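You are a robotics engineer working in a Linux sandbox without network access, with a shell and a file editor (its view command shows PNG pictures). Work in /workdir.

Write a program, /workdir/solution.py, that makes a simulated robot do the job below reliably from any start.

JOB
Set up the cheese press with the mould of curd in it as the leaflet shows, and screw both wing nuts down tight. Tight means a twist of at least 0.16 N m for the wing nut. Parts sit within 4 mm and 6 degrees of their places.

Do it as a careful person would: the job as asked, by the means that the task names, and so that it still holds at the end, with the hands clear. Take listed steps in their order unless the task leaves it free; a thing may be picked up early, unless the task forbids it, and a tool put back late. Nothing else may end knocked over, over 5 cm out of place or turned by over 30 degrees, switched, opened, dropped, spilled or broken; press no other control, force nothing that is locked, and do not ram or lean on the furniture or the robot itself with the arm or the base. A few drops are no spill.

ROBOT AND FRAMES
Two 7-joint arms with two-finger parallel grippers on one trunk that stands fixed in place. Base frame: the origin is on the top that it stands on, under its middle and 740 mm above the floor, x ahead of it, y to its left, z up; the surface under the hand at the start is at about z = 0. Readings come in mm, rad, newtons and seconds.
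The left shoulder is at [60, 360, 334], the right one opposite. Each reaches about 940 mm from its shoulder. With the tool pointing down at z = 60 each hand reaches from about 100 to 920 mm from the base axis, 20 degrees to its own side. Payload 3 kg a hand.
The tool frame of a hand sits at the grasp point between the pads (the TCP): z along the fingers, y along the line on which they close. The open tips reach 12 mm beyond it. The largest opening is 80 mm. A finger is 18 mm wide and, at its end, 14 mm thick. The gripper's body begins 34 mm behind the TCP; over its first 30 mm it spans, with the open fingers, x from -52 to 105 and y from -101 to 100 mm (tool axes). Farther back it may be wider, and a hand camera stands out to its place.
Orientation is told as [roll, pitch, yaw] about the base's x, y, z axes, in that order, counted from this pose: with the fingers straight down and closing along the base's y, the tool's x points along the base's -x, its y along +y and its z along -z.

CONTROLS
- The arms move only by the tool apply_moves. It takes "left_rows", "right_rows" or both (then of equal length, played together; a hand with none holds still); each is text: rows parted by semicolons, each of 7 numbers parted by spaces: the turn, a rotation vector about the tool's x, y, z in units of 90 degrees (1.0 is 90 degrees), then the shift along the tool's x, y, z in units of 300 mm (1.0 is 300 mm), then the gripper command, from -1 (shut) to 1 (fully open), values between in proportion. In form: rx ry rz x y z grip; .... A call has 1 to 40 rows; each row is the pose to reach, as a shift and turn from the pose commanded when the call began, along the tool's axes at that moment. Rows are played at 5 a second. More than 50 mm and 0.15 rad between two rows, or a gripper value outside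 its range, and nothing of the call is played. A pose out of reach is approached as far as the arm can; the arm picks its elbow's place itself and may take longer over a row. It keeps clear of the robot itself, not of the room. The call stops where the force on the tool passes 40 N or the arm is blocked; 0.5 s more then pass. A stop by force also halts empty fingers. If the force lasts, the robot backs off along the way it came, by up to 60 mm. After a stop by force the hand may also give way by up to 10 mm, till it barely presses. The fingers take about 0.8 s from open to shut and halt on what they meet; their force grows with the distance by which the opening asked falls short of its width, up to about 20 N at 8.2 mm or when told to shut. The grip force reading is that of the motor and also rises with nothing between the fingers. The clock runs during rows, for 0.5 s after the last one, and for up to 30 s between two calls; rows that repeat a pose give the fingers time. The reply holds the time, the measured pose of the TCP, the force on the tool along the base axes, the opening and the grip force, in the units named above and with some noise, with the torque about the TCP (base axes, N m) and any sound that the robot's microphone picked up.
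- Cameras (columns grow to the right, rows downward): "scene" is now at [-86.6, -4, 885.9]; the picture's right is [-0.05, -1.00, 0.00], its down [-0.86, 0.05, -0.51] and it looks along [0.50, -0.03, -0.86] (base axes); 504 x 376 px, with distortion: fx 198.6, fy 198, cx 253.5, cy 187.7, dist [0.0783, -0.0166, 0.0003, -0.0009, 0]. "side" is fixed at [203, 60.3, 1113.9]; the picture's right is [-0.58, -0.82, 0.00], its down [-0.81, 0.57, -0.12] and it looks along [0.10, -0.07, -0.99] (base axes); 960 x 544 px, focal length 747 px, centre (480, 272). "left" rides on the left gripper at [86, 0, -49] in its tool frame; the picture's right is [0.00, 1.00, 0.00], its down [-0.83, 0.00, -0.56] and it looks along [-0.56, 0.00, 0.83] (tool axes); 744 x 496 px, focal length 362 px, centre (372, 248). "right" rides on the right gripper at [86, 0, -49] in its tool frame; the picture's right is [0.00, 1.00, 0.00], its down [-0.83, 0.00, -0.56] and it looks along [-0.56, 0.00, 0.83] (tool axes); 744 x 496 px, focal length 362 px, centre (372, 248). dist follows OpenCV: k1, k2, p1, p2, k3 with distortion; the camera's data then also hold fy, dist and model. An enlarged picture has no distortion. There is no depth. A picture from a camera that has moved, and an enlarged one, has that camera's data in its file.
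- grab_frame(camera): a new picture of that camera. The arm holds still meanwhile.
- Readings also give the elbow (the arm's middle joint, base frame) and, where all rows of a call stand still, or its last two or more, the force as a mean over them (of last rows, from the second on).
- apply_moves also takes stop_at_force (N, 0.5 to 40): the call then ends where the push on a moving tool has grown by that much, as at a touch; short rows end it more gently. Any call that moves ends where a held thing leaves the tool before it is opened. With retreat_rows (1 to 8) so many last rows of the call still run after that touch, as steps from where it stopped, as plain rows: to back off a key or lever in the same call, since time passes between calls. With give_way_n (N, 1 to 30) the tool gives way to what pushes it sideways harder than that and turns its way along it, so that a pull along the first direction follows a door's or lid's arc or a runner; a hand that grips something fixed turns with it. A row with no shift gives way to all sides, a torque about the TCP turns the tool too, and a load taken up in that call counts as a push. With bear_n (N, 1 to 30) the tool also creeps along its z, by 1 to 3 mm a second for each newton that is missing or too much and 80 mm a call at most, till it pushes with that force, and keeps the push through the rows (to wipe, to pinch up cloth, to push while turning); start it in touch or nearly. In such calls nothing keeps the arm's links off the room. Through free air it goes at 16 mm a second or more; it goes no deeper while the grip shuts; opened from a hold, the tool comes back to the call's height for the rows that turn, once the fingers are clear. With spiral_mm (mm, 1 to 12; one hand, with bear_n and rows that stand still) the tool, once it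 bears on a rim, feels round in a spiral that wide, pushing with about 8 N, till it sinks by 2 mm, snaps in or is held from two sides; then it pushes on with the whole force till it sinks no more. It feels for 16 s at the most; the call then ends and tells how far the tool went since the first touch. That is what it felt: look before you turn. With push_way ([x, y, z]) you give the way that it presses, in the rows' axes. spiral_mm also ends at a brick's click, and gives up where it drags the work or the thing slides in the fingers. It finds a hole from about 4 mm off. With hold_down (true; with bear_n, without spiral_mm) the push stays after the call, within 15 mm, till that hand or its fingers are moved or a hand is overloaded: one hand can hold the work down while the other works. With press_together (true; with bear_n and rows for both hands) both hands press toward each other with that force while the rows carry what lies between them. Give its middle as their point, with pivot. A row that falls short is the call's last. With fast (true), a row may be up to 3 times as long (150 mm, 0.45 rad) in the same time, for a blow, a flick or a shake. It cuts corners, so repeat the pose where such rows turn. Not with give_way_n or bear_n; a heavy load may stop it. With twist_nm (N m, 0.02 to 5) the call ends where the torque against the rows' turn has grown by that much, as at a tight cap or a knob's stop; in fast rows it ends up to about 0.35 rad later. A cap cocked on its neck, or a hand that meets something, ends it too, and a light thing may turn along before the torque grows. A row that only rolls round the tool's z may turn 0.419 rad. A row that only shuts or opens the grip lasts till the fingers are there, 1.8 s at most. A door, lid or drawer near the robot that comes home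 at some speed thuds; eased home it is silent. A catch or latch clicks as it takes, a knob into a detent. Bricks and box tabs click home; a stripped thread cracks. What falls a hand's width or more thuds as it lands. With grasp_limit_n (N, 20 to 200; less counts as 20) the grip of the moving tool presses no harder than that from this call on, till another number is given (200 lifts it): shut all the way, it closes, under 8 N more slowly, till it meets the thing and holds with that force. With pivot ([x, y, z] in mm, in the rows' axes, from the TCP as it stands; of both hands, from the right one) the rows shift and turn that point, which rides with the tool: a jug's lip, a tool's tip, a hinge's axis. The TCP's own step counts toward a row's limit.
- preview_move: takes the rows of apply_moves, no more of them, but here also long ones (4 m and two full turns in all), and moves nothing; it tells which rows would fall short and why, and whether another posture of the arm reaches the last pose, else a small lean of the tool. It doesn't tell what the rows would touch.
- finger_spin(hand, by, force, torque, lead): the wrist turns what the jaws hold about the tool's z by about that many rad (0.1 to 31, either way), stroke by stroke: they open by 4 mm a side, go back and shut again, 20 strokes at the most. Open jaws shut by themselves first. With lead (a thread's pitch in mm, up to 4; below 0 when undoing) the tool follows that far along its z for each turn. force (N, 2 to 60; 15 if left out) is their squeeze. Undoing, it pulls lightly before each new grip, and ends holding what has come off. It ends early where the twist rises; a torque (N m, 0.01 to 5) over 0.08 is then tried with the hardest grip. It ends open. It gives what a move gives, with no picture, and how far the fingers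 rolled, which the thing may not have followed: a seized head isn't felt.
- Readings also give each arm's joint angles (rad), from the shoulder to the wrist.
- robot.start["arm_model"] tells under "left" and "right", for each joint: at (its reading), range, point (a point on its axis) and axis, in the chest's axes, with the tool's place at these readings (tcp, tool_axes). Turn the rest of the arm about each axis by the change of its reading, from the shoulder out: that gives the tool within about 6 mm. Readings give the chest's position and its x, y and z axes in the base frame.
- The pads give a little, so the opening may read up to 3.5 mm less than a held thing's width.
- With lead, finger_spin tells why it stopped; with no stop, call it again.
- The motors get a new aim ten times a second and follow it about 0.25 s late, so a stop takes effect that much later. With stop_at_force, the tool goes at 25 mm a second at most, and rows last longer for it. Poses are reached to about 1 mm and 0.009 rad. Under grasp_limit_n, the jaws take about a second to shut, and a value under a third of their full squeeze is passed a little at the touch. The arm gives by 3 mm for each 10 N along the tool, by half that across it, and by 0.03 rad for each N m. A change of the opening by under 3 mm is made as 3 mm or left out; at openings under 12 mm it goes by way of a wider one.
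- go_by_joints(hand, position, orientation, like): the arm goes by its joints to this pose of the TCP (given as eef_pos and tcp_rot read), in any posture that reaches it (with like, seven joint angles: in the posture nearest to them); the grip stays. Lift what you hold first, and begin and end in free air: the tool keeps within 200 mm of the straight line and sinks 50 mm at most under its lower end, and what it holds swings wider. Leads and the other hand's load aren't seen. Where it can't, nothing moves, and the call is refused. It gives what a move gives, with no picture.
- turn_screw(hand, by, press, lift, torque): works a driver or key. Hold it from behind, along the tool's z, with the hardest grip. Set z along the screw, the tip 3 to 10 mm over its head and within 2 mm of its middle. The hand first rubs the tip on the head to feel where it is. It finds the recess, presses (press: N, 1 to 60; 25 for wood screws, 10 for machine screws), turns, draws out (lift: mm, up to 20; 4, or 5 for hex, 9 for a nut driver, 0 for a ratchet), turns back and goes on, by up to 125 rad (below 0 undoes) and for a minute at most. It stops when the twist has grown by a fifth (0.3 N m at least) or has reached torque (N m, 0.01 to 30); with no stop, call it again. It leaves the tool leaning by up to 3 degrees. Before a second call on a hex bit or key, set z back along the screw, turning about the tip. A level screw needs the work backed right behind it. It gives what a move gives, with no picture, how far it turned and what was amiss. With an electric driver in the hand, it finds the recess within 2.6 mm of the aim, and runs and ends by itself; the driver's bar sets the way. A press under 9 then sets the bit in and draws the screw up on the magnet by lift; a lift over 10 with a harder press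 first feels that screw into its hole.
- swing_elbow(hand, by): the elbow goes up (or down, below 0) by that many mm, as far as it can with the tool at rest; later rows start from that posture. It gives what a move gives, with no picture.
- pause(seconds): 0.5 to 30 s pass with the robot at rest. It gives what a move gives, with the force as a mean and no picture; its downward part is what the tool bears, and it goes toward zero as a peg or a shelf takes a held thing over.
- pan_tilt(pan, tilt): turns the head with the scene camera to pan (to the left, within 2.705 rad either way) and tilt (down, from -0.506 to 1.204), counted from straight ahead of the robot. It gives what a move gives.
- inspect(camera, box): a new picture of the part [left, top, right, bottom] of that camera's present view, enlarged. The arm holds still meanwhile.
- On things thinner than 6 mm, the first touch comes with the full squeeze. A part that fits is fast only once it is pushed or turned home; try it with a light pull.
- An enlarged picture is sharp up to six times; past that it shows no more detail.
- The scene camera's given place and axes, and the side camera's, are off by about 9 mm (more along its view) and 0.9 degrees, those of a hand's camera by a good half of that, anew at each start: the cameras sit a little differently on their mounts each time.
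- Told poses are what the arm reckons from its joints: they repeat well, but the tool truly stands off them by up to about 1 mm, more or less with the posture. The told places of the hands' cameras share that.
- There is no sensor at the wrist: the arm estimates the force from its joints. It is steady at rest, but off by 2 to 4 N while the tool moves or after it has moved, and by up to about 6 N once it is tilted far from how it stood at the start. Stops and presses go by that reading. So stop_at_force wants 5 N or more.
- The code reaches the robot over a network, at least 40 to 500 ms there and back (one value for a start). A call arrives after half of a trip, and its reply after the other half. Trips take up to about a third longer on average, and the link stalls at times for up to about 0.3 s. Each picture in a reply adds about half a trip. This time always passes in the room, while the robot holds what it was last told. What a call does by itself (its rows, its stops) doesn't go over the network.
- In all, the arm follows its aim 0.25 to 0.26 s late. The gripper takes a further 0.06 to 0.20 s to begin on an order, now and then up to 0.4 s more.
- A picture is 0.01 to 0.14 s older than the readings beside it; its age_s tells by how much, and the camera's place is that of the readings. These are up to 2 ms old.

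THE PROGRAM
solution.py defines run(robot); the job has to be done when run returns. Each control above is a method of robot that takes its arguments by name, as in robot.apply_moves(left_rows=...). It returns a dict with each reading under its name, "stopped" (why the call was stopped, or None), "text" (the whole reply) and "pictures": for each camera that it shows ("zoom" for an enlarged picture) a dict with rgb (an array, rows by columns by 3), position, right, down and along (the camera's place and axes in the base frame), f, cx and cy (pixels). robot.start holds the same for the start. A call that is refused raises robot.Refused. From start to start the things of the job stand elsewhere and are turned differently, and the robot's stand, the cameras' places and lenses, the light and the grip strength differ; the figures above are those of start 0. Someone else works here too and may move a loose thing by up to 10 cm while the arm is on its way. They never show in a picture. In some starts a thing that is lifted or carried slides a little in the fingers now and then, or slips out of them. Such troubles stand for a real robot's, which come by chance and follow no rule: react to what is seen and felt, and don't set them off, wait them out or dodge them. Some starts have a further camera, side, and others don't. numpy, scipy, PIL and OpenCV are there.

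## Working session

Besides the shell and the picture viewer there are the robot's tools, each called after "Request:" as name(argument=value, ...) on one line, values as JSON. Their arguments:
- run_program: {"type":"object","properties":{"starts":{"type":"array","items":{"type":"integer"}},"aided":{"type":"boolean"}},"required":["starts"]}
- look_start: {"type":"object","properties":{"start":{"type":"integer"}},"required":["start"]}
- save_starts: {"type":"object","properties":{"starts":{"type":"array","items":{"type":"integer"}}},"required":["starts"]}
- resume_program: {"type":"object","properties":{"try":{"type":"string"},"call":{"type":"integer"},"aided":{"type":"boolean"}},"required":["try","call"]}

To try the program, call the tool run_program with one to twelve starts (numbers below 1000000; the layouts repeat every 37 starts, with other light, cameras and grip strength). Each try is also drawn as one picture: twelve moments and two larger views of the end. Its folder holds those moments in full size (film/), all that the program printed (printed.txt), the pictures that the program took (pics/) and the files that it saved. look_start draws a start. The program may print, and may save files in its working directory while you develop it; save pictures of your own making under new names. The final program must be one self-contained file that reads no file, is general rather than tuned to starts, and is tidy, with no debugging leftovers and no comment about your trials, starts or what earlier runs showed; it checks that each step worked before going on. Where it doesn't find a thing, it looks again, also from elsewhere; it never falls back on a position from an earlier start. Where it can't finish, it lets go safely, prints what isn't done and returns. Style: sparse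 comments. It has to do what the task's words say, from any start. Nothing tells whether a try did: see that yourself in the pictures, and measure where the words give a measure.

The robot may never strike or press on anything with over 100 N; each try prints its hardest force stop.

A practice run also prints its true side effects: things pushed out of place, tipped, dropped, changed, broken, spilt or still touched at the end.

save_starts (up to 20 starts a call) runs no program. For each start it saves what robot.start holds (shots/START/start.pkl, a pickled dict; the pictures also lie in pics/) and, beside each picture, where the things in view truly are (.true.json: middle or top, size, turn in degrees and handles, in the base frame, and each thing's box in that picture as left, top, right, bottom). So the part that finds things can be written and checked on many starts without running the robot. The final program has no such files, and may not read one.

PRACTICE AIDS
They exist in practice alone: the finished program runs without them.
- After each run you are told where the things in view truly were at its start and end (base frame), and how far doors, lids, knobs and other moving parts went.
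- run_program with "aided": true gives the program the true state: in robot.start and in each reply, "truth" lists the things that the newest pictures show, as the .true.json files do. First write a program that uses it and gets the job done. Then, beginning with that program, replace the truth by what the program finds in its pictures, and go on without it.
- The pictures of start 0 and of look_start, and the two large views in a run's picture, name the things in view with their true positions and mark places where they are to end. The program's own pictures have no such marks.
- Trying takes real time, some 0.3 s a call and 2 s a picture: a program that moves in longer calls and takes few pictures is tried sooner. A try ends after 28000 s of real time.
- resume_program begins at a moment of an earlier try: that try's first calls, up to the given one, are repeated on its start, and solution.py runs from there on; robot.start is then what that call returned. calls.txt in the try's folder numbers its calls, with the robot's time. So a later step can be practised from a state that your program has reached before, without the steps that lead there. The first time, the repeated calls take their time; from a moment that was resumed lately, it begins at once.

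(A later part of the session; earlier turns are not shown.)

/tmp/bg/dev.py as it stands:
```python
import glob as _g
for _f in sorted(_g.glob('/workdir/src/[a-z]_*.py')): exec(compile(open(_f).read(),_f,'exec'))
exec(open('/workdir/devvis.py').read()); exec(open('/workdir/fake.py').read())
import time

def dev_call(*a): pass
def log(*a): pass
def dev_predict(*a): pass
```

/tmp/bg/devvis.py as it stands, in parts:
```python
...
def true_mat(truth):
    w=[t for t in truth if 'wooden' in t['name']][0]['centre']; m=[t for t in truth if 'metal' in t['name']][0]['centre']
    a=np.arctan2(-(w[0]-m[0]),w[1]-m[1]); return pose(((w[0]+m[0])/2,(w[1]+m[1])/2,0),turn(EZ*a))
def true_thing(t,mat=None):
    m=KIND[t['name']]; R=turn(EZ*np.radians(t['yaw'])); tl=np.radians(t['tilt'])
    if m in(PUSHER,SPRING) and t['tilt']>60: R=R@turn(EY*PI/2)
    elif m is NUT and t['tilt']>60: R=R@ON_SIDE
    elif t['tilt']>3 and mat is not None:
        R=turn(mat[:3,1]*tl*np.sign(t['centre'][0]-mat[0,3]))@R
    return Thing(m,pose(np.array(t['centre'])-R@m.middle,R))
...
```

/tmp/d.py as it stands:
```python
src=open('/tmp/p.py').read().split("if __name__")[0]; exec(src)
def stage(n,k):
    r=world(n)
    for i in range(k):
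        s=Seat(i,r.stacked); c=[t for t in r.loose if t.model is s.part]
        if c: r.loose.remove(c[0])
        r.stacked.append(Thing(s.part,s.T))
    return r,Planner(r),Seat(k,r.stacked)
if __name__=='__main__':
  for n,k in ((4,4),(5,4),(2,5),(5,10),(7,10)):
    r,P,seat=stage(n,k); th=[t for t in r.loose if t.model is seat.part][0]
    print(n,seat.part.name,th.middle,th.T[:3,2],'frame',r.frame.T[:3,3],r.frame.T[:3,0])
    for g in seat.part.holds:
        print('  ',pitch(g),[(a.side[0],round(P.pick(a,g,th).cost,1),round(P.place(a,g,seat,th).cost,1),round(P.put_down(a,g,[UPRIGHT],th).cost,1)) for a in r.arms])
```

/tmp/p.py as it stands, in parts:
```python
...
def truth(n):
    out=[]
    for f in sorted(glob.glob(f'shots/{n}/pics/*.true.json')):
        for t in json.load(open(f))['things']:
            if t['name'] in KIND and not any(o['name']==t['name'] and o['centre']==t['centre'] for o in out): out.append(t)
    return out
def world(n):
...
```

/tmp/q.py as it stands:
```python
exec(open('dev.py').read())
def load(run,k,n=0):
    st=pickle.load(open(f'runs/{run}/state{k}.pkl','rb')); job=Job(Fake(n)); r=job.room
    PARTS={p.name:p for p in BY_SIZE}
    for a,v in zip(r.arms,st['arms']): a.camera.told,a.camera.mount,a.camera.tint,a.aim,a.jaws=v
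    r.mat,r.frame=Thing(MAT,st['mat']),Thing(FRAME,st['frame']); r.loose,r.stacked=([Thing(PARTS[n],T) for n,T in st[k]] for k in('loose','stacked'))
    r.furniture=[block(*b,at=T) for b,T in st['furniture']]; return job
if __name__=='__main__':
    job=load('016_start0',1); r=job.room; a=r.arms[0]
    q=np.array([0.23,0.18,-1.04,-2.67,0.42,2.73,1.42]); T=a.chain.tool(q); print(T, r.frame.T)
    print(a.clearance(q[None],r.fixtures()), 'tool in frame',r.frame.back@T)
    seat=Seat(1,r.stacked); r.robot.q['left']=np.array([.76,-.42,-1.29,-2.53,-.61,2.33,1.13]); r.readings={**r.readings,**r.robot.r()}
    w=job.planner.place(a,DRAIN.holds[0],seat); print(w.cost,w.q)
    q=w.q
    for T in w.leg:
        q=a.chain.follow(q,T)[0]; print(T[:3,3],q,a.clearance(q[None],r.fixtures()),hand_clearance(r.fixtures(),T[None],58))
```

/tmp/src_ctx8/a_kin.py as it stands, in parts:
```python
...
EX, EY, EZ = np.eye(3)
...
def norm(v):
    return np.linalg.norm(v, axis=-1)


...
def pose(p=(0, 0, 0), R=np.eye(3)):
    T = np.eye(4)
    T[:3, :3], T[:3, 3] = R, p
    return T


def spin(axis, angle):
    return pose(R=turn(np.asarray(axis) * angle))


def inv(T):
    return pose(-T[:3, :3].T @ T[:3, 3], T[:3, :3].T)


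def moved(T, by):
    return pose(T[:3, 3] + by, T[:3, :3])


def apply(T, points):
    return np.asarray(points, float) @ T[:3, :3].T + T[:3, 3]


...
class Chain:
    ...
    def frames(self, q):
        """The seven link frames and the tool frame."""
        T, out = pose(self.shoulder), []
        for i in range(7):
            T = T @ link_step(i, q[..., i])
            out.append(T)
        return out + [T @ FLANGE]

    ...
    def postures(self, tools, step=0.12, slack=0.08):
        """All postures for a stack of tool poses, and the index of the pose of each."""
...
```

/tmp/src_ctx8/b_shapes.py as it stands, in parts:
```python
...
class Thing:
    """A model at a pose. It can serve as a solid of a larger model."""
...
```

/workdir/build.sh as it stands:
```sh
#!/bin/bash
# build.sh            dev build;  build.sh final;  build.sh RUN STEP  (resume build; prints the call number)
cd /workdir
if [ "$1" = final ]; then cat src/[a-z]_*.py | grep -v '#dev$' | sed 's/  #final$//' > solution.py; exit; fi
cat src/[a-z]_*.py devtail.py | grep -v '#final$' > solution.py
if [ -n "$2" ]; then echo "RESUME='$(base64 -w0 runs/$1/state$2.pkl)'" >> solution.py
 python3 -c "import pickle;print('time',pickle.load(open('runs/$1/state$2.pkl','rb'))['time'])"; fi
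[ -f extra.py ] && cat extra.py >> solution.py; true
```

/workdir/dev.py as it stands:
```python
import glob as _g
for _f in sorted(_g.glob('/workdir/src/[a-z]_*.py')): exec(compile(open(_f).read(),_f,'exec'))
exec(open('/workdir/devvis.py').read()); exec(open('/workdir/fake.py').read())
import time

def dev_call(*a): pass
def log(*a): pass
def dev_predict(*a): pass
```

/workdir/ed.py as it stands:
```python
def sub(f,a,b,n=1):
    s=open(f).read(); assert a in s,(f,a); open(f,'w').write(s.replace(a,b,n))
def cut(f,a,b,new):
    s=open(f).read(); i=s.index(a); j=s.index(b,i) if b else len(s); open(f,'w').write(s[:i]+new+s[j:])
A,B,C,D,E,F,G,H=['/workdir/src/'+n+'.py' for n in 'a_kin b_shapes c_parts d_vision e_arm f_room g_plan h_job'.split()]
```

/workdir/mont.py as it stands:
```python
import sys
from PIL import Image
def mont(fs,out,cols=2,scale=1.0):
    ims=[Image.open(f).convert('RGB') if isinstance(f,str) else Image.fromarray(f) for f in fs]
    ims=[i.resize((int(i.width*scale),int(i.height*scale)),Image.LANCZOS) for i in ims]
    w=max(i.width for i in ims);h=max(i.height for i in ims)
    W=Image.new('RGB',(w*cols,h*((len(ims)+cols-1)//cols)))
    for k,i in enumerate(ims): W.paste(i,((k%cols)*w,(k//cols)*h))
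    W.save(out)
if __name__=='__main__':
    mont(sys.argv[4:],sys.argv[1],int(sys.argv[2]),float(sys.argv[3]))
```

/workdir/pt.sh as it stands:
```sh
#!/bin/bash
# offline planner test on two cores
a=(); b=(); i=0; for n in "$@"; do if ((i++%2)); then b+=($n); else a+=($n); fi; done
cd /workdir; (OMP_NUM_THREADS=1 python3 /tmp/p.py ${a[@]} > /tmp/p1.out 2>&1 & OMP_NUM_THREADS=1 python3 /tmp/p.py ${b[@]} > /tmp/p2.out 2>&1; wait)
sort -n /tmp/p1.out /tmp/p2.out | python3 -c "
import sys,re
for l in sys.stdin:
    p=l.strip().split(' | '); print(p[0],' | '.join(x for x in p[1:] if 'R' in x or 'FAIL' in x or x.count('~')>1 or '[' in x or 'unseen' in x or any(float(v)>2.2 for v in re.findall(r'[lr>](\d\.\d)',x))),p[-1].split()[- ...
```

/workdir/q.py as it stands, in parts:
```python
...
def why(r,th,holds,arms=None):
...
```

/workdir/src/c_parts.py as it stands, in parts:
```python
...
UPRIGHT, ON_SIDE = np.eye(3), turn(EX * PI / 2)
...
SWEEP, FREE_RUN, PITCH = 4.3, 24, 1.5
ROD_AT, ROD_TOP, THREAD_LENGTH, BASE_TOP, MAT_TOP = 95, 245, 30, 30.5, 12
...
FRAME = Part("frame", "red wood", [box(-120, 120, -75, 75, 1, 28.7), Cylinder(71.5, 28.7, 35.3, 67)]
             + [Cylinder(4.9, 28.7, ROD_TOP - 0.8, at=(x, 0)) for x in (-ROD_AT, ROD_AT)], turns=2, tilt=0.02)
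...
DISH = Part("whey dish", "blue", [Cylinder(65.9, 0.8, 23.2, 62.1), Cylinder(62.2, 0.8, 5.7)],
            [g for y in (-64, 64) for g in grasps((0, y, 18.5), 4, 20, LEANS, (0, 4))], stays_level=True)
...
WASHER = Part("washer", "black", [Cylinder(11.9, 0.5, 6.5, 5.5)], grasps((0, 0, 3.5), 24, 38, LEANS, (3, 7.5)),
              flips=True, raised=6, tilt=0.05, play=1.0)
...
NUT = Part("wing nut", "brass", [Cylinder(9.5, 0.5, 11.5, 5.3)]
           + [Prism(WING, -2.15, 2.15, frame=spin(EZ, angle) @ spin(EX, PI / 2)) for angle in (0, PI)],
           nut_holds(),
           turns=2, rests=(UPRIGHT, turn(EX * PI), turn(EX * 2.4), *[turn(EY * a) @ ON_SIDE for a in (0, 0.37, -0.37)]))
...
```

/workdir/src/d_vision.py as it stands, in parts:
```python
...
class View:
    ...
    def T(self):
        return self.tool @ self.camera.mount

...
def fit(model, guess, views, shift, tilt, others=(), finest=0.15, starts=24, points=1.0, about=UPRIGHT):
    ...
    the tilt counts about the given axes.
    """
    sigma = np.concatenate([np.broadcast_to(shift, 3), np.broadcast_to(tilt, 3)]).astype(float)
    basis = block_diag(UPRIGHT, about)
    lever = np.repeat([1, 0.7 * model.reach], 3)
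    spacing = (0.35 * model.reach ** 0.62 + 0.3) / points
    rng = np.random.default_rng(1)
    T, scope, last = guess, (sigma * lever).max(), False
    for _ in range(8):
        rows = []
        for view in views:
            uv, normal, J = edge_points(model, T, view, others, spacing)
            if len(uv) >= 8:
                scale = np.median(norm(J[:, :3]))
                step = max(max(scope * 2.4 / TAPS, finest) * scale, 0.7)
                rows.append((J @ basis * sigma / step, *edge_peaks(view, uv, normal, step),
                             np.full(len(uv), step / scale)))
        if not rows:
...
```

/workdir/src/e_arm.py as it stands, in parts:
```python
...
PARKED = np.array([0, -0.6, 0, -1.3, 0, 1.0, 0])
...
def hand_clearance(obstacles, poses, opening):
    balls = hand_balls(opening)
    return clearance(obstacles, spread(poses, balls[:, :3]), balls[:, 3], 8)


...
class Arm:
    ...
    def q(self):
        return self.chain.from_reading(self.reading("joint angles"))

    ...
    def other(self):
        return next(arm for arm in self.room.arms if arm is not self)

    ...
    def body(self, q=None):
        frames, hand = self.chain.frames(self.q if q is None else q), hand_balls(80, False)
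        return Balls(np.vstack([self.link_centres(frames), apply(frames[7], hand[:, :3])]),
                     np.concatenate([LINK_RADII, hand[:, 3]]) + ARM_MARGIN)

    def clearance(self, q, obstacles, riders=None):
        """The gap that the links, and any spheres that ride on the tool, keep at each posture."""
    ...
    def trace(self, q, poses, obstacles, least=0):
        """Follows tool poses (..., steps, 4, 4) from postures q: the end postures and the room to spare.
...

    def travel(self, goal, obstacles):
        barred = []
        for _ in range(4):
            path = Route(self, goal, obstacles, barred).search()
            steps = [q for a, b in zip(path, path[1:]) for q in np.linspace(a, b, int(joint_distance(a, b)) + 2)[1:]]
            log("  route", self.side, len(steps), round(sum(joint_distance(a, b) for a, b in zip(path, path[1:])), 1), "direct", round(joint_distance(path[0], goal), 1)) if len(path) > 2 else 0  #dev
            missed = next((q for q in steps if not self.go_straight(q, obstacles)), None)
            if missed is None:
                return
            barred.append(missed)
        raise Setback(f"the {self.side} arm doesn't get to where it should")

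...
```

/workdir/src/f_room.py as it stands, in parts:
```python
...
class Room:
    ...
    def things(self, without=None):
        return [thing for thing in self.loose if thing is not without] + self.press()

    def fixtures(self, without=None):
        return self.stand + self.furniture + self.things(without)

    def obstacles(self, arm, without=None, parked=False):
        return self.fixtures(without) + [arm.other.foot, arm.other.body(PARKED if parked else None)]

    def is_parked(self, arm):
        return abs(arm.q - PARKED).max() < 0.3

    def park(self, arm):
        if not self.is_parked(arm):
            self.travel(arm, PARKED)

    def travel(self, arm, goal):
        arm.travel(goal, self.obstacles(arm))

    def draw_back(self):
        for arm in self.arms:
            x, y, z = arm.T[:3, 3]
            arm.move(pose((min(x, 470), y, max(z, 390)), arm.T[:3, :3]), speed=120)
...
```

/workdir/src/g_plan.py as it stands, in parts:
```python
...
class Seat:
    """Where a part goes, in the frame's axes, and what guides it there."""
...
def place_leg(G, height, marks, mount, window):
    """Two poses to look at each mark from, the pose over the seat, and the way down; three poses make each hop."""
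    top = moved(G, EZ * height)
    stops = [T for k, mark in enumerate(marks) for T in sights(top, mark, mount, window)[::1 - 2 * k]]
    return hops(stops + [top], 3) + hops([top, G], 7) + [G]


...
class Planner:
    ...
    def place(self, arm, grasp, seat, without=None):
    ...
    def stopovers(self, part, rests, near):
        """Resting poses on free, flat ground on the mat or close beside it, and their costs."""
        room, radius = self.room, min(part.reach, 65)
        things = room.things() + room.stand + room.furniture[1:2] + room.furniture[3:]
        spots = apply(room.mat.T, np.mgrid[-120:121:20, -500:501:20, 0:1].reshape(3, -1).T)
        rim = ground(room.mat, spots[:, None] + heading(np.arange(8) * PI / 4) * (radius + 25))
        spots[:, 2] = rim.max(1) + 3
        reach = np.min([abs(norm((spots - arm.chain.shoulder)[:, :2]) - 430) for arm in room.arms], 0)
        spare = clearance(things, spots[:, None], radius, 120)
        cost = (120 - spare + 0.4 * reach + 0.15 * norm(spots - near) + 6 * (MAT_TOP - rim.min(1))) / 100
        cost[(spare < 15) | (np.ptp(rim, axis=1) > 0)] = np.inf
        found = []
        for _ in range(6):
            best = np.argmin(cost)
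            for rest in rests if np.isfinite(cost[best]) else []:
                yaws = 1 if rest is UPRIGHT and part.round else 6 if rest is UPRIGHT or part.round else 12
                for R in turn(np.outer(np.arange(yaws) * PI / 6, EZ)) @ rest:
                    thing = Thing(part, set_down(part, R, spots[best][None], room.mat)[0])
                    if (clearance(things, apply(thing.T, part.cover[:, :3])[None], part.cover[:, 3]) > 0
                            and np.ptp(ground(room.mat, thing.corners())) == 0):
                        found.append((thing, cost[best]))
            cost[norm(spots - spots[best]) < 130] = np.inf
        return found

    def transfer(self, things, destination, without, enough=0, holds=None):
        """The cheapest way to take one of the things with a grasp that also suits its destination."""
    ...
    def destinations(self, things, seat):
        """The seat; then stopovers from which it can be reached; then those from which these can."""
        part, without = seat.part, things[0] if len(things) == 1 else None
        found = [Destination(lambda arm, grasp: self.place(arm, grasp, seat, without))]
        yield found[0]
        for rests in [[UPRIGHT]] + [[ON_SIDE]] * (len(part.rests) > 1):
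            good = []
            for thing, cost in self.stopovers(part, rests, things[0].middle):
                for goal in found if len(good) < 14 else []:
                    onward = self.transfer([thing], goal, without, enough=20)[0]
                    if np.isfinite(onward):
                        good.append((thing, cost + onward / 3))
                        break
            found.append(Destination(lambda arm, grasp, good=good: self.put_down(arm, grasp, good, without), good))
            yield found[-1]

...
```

```bash
cat /tmp/bash_jobs.1000/102908b5fce8/stdout | cut -c1-250
```

```text
10  wash r2.5p0>0.8d8 | wing l1.2p-40~11 l0.7p0>0.6 [17s] | wing l0.7p2R~143 l1.3p70~23 l0.5p0>0.4 [23s] 70 70
13  foll r2.4p58~0 r0.7p15>0.6 | wing r1.0p0~90 l1.2p70~23 l0.5p0>0.4 [29s] 62 62
17  wing l1.1p-10R~90 l1.2p70~23 r0.5p0>0.5 [114s] 154 154
19  wing l0.7p80~90 l1.3p70~23 r0.6p0>1.1 [56s] 81 81
21  wash r2.5p0>0.8d8 | wing l0.8p0~90 l1.3p70~23 l0.5p0>0.6 [50s] | wing l1.3p0~90 l1.3p70~23 l0.7p0>0.4 [31s] 108 108
23  spri l2.3p51>0.5 | wash r2.8p15>1.0d8 37
25  wing l1.2p0S~90 l1.5p70~23 l1.6p0>0.7 [34s] 90 90
27   41
29  spri l2.5p51>0.4 34
31  wing l0.4p-90~90 l1.5p70~23 l0.5p0>1.4 [25s] 63 63
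32  spri l2.4p51>0.5 | wing r1.1p-4R~90 r0.8p-4R~90 r0.7p-4R~90 r0.8p-4R~90 [330s] 370 370
33  spri l2.3p51>0.5 36
34  wash r2.5p0>0.8d8 | wing r1.2p0~90 l1.1p70~23 l0.6p0>0.6 [34s] | wing l2.0p0~90 l1.3p70~23 l0.7p0>0.4 [24s] 86 86
35   35
36  wing l0.6p0~90 l1.1p70~23 l0.5p0>0.3 [35s] 67 67
```

```bash
cd /workdir && cat > /tmp/r32.py <<'EOF'
import sys,os
os.chdir('/workdir')
__name__='x'
exec(open('/tmp/d.py').read()); exec(open('/workdir/q.py').read().split('from mont import mont')[1])
for k in (13,14):
    r,P,seat=stage(32,k); print('frame',r.frame.T[:3,3],r.frame.T[:3,0],apply(r.frame.T,seat.T[:3,3]))
    g=[g for g in NUT.holds if g.final]
    print([(a.side,round(P.place(a,g[0],seat).cost,2)) for a in r.arms],[(t.middle.round(),t.T[:3,2].round(2)) for t in r.loose])
    for a in r.arms: a.foot0=a.foot; a.foot=Thing(WASHER,pose((0,0,-500)))
    print('no foot',[(a.side,round(P.place(a,g[0],seat).cost,2)) for a in r.arms])
r,P,seat=stage(17,13)
for th in r.loose:
    print(th.middle,th.T[:3,:3].round(2),apply(r.mat.back,th.middle))
    if abs(th.T[2,2])<.7: why(r,th,NUT.holds)
EOF
python3 /tmp/r32.py 2>&1 | cut -c1-170 | head -60
```

```text
frame [ 269.  -142.    12.4] [0.974 0.225 0.   ] [ 361.565 -120.63   248.4  ]
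[('left', np.float64(0.57)), ('right', np.float64(0.52))] [(array([370., 277.,  24.]), array([0., 0., 1.])), (array([429., 317.,  11.]), array([ 0.56, -0.83,  0.  ]))]
no foot [('left', np.float64(0.57)), ('right', np.float64(0.52))]
frame [ 269.  -142.    12.4] [0.974 0.225 0.   ] [ 176.435 -163.37   248.4  ]
[('left', inf), ('right', inf)] [(array([429., 317.,  11.]), array([ 0.56, -0.83,  0.  ]))]
no foot [('left', inf), ('right', inf)]
[324. 522.  22.] [[-0.75 -0.    0.66]
 [ 0.66 -0.    0.75]
 [ 0.    1.    0.  ]] [-40.696 387.249  22.   ]
p-30 w49.5 at[-0. -2. 20.] n1 hand -2.5  ['blk3', 'blk5']
p-30 w49.5 at[-0. -3. 22.] n1 hand -1.5  ['blk3', 'blk5']
p0 w12 at[ 0. -6.  6.] n1 hand 2.8  | l room 40 own 40 [] cost 2.1 | r noIK
p0 w12 at[0. 6. 6.] n1 hand 2.8  | l room 40 own 40 [] cost 2.1 | r noIK
p-30 w49.5 at[-0. -4. 23.] n1 hand -0.5  ['blk5']
p-40 w49.5 at[-0. -3. 19.] n1 hand -2.6  ['blk5']
p-70 w49.5 at[-0. -5. 14.] n1 hand -0.9  ['blk5']
p-80 w49.5 at[-0. -5. 15.] n1 hand 0.3  | l room 40 own 40 [] cost 1.7 | r noIK
p-90 w49.5 at[-0. -5. 16.] n1 hand 1.8  | l room 40 own 40 [] cost 1.9 | r noIK
p-80 w49.5 at[-0. -5. 16.] n1 hand 0.3  | l room 40 own 40 [] cost 1.2 | r noIK
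p-70 w49.5 at[-0. -5. 17.] n1 hand -0.9  ['blk5']
p-60 w49.5 at[-0. -4. 18.] n1 hand -1.8  ['blk5']
p-50 w49.5 at[-0. -4. 19.] n1 hand -2.3  ['blk5']
p60 w49.5 at[ 0.  4. 18.] n1 hand -1.8  ['blk5']
p70 w49.5 at[ 0.  5. 17.] n1 hand -0.9  ['blk5']
p80 w49.5 at[ 0.  5. 16.] n1 hand 0.3  | l room 40 own 40 [] cost 1.3 | r noIK
p90 w49.5 at[ 0.  5. 16.] n1 hand 1.8  | l room 40 own 40 [] cost 2.3 | r noIK
p80 w49.5 at[ 0.  5. 15.] n1 hand 0.3  | l room 40 own 40 [] cost 1.6 | r noIK
p70 w49.5 at[ 0.  5. 14.] n1 hand -0.9  ['blk5']
p60 w49.5 at[ 0.  4. 13.] n1 hand -1.8  ['blk5']
p50 w49.5 at[ 0.  4. 12.] n1 hand -2.3  ['blk5']
p40 w49.5 at[ 0.  3. 12.] n1 hand -2.6  ['blk5']
p0 w12 at[ 1. -6.  6.] n1 hand 1.3  | l room 40 own 40 [] cost 2.0 | r noIK
p0 w12 at[1. 6. 6.] n1 hand 1.3  | l room 40 own 40 [] cost 1.9 | r noIK
p-40 w49.5 at[-0. -4. 21.] n1 hand -1.3  ['blk5']
p-30 w49.5 at[-0. -6. 26.] n1 hand 1.0  | l room 40 own 40 [] cost 1.5 | r noIK
p-60 w49.5 at[-0. -6. 12.] n1 hand -2.4  ['blk5']
p-70 w49.5 at[-0. -7. 13.] n1 hand 1.0  | l room 40 own 40 [] cost 1.5 | r noIK
p-80 w49.5 at[-0. -7. 14.] n1 hand 2.3  | l room 40 own 40 [] cost 1.7 | r noIK
p-90 w49.5 at[-0. -7. 16.] n1 hand 3.8  | l room 40 own 40 [] cost 1.8 | r noIK
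p-80 w49.5 at[-0. -7. 17.] n1 hand 2.3  | l room 40 own 40 [] cost 1.1 | r noIK
p-70 w49.5 at[-0. -7. 18.] n1 hand 1.0  | l room 40 own 40 [] cost 1.1 | r noIK
p-60 w49.5 at[-0. -6. 19.] n1 hand -0.0  ['blk5']
p-50 w49.5 at[-0. -5. 20.] n1 hand -0.8  ['blk5']
p60 w49.5 at[ 0.  6. 19.] n1 hand -0.0  ['blk5']
p70 w49.5 at[ 0.  7. 18.] n1 hand 1.0  | l room 40 own 40 [] cost 1.3 | r noIK
p80 w49.5 at[ 0.  7. 17.] n1 hand 2.3  | l room 40 own 40 [] cost 1.2 | r noIK
p90 w49.5 at[ 0.  7. 16.] n1 hand 3.8  | l room 40 own 40 [] cost 2.2 | r noIK
p80 w49.5 at[ 0.  7. 14.] n1 hand 2.3  | l room 40 own 40 [] cost 1.6 | r noIK
p70 w49.5 at[ 0.  7. 13.] n1 hand 1.0  | l room 40 own 40 [] cost 1.4 | r noIK
p60 w49.5 at[ 0.  6. 12.] n1 hand -0.0  ['blk5']
p50 w49.5 at[ 0.  5. 11.] n1 hand -0.8  ['blk5']
p40 w49.5 at[ 0.  4. 10.] n1 hand -1.3  ['blk5']
p0 w12 at[-1. -6.  6.] n1 hand 1.3  | l room 40 own 40 [] cost 1.9 | r noIK
p0 w12 at[-1.  6.  6.] n1 hand 1.3  | l room 40 own 40 [] cost 2.1 | r noIK
p0 w12 at[  0. -11.   6.] n1 hand 3.2  | l room 40 own 40 [] cost 2.1 | r noIK
p0 w12 at[ 0. 11.  6.] n1 hand 3.2  | l room 40 own 40 [] cost 2.2 | r noIK
p-40 w49.5 at[-0. -6. 22.] n1 hand -0.0  ['blk5']
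p0 w12 at[ 2. -6.  6.] n1 hand 0.1  | l room 40 own 40 [] cost 1.6 | r noIK
p0 w12 at[2. 6. 6.] n1 hand 0.1  | l room 40 own 40 [] cost 2.2 | r noIK
p-60 w49.5 at[-0. -8. 11.] n1 hand -0.7  ['blk5']
```

```bash
cd /workdir && cat > /tmp/r32.py <<'EOF'
import sys,os
os.chdir('/workdir')
__name__='x'
exec(open('/tmp/d.py').read()); exec(open('/workdir/q.py').read().split('from mont import mont')[1])
r,P,seat=stage(32,14); g=[g for g in NUT.holds if g.final][0]
frame=r.frame.T
for a in r.arms:
    obs=r.obstacles(a,parked=True); rows=[]
    for k,S in enumerate(DISH.turns):
        G=frame@moved(seat.T,EZ*seat.entry)@S@g.T
        marks=[apply(frame,m.middle) for m in seat.marks]
        h=frame[2,3]+ROD_TOP+28-(G@inv(g.T))[2,3]
        leg=np.array(place_leg(G,h,marks,a.camera.mount,(-.3,.2))+[G@spin(EZ,x) for x in np.linspace(0,SWEEP+.2,13)[1:]])
        hc=hand_clearance(obs,leg,g.ajar)
        q,i=a.chain.postures(leg[-1][None],.09,.11)
        if len(q):
            qq,sp=a.trace(q,leg[::-1],obs,-50)
            c=a.clearance(q,obs)
            rows.append(f"{k}: hand {hc.min():.0f}@{hc.argmin()} n{len(q)} end {c.max():.0f} trace {sp.max():.0f}")
        else: rows.append(f"{k}: hand {hc.min():.0f} noIK")
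    print(a.side,' | '.join(rows))
r,P,seat=stage(17,14); th=r.loose[0]; print(th.middle,th.T[:3,2])
for d in P.destinations([th],seat):
    print('dest',None if d.stopovers is None else [(t.middle.round().tolist(),round(c,1)) for t,c in d.stopovers][::2], P.transfer([th],d,None)[0])
EOF
python3 /tmp/r32.py 2>&1 | cut -c1-1000 | head -60
```

```text
left 0: hand -18@16 n23 end 40 trace -54 | 1: hand -32@0 n22 end 40 trace -53 | 2: hand -51@0 n22 end 40 trace -50 | 3: hand -45@0 n23 end 40 trace -53 | 4: hand -20@0 n24 end 40 trace -52 | 5: hand -20@19 n23 end 40 trace -53 | 6: hand -19@20 n21 end 40 trace -55 | 7: hand -17@20 n21 end 40 trace -53 | 8: hand -20@21 n21 end 40 trace -51 | 9: hand -20@22 n21 end 40 trace -52 | 10: hand -18@23 n22 end 40 trace -50 | 11: hand -19@23 n19 end 14 trace -54 | 12: hand -20@24 n15 end -13 trace -53 | 13: hand -32@3 n14 end 40 trace 6 | 14: hand -51@3 n13 end 40 trace 20 | 15: hand -45@3 n13 end 40 trace 22 | 16: hand -20@3 n13 end 40 trace 14 | 17: hand -13@15 n16 end 40 trace -14 | 18: hand -24@3 n19 end 40 trace -12 | 19: hand -24@3 n21 end 40 trace -39 | 20: hand -19@13 n21 end 40 trace -53 | 21: hand -17@0 n21 end 40 trace -50 | 22: hand -26@0 n21 end 40 trace -51 | 23: hand -20@15 n23 end 40 trace -51
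right 0: hand 8 noIK | 1: hand 8 noIK | 2: hand 8 noIK | 3: hand 8 noIK | 4: hand 8 noIK | 5: hand 8 noIK | 6: hand 8 noIK | 7: hand 8 noIK | 8: hand 8 noIK | 9: hand 8 noIK | 10: hand 8 noIK | 11: hand 8 noIK | 12: hand 8 noIK | 13: hand 8 noIK | 14: hand 8 noIK | 15: hand 8 noIK | 16: hand 8 noIK | 17: hand 8 noIK | 18: hand 8 noIK | 19: hand 8 noIK | 20: hand 8 noIK | 21: hand 8 noIK | 22: hand 8 noIK | 23: hand 8 noIK
[475. 523.  24.] [0. 0. 1.]
dest None inf
dest [([429.0, -145.0, 24.0], np.float64(2.1)), ([429.0, -145.0, 24.0], np.float64(2.1)), ([429.0, -145.0, 24.0], np.float64(2.1)), ([428.0, 35.0, 24.0], np.float64(2.7)), ([428.0, 35.0, 24.0], np.float64(2.7))] 3.079252108422922
dest [([325.0, 495.0, 22.0], np.float64(3.3)), ([325.0, 495.0, 22.0], np.float64(3.2)), ([325.0, 495.0, 22.0], np.float64(3.2)), ([325.0, 495.0, 22.0], np.float64(2.8)), ([325.0, 495.0, 22.0], np.float64(3.3)), ([325.0, 495.0, 22.0], np.float64(3.6)), ([445.0, 415.0, 22.0], np.float64(3.7))] 6.903433115605703
```

```bash
cd /workdir && grep -h "^PARKED" /tmp/src_ctx*/e_arm.py; grep -n "PARKED" src/*.py | cut -c1-140; cat > /tmp/pk.py <<'EOF'
import sys,os
os.chdir('/workdir')
__name__='x'
exec(open('/tmp/d.py').read())
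r=world(32); a=r.arms[1]
print([T[:3,3].round() for T in a.chain.frames(PARKED)])
for n in range(37):
    tr=truth(n); M=true_mat(tr); f=[true_thing(t,M) for t in tr if KIND[t['name']] is FRAME or KIND[t['name']]=='frame']
    if f: 
        T=f[0].T; s=[apply(T,(x,0,0))[:2] for x in (-95,95)]
        print(n,T[:2,3].round(),'near',min(norm(p-sh) for p in s for sh in ((60,360),(60,-360))).round(),end=' | ')
EOF
python3 /tmp/pk.py
```

```text
PARKED = np.array([0, -0.6, 0, -1.3, 0, 1.0, 0])
src/e_arm.py:32:PARKED = np.array([0, -0.6, 0, -1.3, 0, 1.0, 0])
src/f_room.py:69:        return self.fixtures(without) + [arm.other.foot, arm.other.body(PARKED if parked else None)]
src/f_room.py:72:        return abs(arm.q - PARKED).max() < 0.3
src/f_room.py:76:            self.travel(arm, PARKED)
[array([  60., -360.,  334.]), array([  60., -360.,  334.]), array([-118., -360.,  595.]), array([ -50., -360.,  641.]), array([ 134., -360.,  988.]), array([ 134., -360.,  988.]), array([ 218., -360., 1014.]), array([ 279., -360.,  816.])]
0 [318.  40.] near 342.0 | 1 [318.  53.] near 349.0 | 2 [313.  67.] near 326.0 | 3 [268. -10.] near 329.0 | 4 [304.  72.] near 321.0 | 5 [307.   1.] near 374.0 | 6 [318. 140.] near 287.0 | 7 [260.   5.] near 329.0 | 8 [266.  -8.] near 329.0 | 9 [262. -30.] near 372.0 | 10 [318. -60.] near 330.0 | 11 [ 313. -188.] near 234.0 | 12 [ 268. -110.] near 259.0 | 13 [ 318. -110.] near 301.0 | 14 [318.  40.] near 342.0 | 15 [318. -10.] near 363.0 | 16 [318.  40.] near 342.0 | 17 [305. 135.] near 277.0 | 18 [314.  31.] near 345.0 | 19 [303. -19.] near 359.0 | 20 [318.  40.] near 342.0 | 21 [318. -60.] near 330.0 | 22 [318. 140.] near 287.0 | 23 [268. -60.] near 292.0 | 24 [310. -37.] near 372.0 | 25 [268. -10.] near 329.0 | 26 [262. -29.] near 311.0 | 27 [318. 140.]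 near 287.0 | 28 [318. 140.] near 287.0 | 29 [318.  40.] near 342.0 | 30 [318. -60.] near 330.0 | 31 [311. 126.] near 285.0 | 32 [ 269. -142.] near 229.0 | 33 [318. -10.] near 363.0 | 34 [318. -60.] near 330.0 | 35 [318.  40.] near 342.0 | 36 [ 318. -160.] near 279.0 | 
```

```bash
cd /workdir && cat > /tmp/e4.py <<'EOF'
import sys; sys.path.insert(0,'/workdir')
from ed import *
cut(F,"    def obstacles(self","    def travel(self",'''    def obstacles(self, arm, without=None, parked=False):
        return self.fixtures(without) + [arm.other.foot, arm.other.body(self.parking(arm.other) if parked else None)]

    def parking(self, arm):
        """The posture in which an arm waits. Close to the press it faces that, so that its shoulder bulges less."""
        way = (self.frame.middle - arm.chain.shoulder)[:2] if self.frame else (1000, 0)
        return np.r_[np.arctan2(way[1], way[0]) * np.clip((335 - norm(way)) / 40, 0, 0.8), PARKED[1:]]

    def is_parked(self, arm):
        return abs(arm.q - self.parking(arm)).max() < 0.3

    def park(self, arm):
        if not self.is_parked(arm):
            self.travel(arm, self.parking(arm))

''')
EOF
python3 /tmp/e4.py; cat > /tmp/r32.py <<'EOF'
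import sys,os
os.chdir('/workdir')
__name__='x'
exec(open('/tmp/d.py').read()); exec(open('/workdir/q.py').read().split('from mont import mont')[1])
g=[g for g in NUT.holds if g.final][0]
for n in (32,11,12,36):
  for k in (13,14):
    r,P,seat=stage(n,k); print(n,k,[(a.side,round(float(P.place(a,g,seat).cost),2),r.parking(a)[0].round(2)) for a in r.arms])
r,P,seat=stage(17,13); r.loose=[t for t in r.loose if t.T[2,2]<.5]; r.stacked.append(Thing(NUT,seat.T)); seat=Seat(14,r.stacked); th=r.loose[0]; print(th.middle,th.T[:3,2],r.frame.T)
for d in P.destinations([th],seat):
    print('dest',None if d.stopovers is None else [(t.middle.round().tolist(),round(float(c),1)) for t,c in d.stopovers][::2], P.transfer([th],d,None)[0])
print([(t.middle.round().tolist(),round(float(c),1)) for t,c in P.stopovers(NUT,[ON_SIDE],th.middle)][::12])
EOF
python3 /tmp/r32.py 2>&1 | cut -c1-600 | head -60
```

```text
32 13 [('left', 0.57, np.float64(-0.0)), ('right', 0.52, np.float64(0.64))]
32 14 [('left', 1.47, np.float64(-0.0)), ('right', inf, np.float64(0.64))]
11 13 [('left', 0.42, np.float64(-0.0)), ('right', 0.5, np.float64(0.43))]
11 14 [('left', 0.72, np.float64(-0.0)), ('right', inf, np.float64(0.43))]
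12 13 [('left', 0.41, np.float64(-0.0)), ('right', inf, np.float64(0.22))]
12 14 [('left', 0.95, np.float64(-0.0)), ('right', 0.73, np.float64(0.22))]
36 13 [('left', 0.48, np.float64(-0.0)), ('right', inf, np.float64(0.14))]
36 14 [('left', 0.34, np.float64(-0.0)), ('right', 0.53, np.float64(0.14))]
[324. 522.  22.] [0.656 0.755 0.   ] [[  0.    1.    0.  305. ]
 [ -1.    0.    0.  135. ]
 [  0.    0.    1.   12.4]
 [  0.    0.    0.    1. ]]
dest None inf
dest [] inf
dest [] inf
[([425.0, 455.0, 22.0], 0.9), ([384.0, 635.0, 10.0], 1.3), ([447.0, 175.0, 22.0], 1.4), ([466.0, 316.0, 22.0], 1.5), ([265.0, 434.0, 22.0], 1.5), ([244.0, 634.0, 10.0], 1.7)]
```

```bash
cd /workdir && cat > /tmp/e5.py <<'EOF'
import sys; sys.path.insert(0,'/workdir')
from ed import *
sub(G,'''        for rests in [[UPRIGHT]] + [[ON_SIDE]] * (len(part.rests) > 1):
            good = []
            for thing, cost in self.stopovers(part, rests, things[0].middle):''','''        halfway = (things[0].middle + apply(self.room.frame.T, seat.T[:3, 3] * (1, 1, 0))) / 2
        for rest in [UPRIGHT] + [ON_SIDE] * (len(part.rests) > 1):
            good = []
            for thing, cost in self.stopovers(part, [rest], halfway):''')
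sub(G,"0.15 * norm(spots - near)","0.1 * norm(spots - near)")
sub(G,"        for _ in range(6):\n            best = np.argmin(cost)","        for _ in range(8):\n            best = np.argmin(cost)")
EOF
python3 /tmp/e5.py; ./build.sh; time ./pt.sh 17 32 9 11 10 12 2>&1 | cut -c1-220
```

```text
9  wing l2.4p0~90 l0.7p-80~90 l1.6p70~23 l0.4p0>1.8 [52s] 100 100
10  wash r2.5p0>0.8d8 | wing l1.2p-40~11 l0.7p0>0.6 [18s] | wing l0.7p2R~143 l1.3p70~23 l0.5p0>0.4 [24s] 72 72
11  foll r2.4p30>0.8 | wing l0.7p0~90 l1.3p70~23 l0.5p0>0.7 [44s] 91 91
12   36
17   51
32  spri l2.4p51>0.5 | wing r1.0p0~90 r1.2p70~23 l0.7p0>1.5 [43s] 83 83
real	3m43.426s
user	7m6.811s
sys	0m3.384s
```

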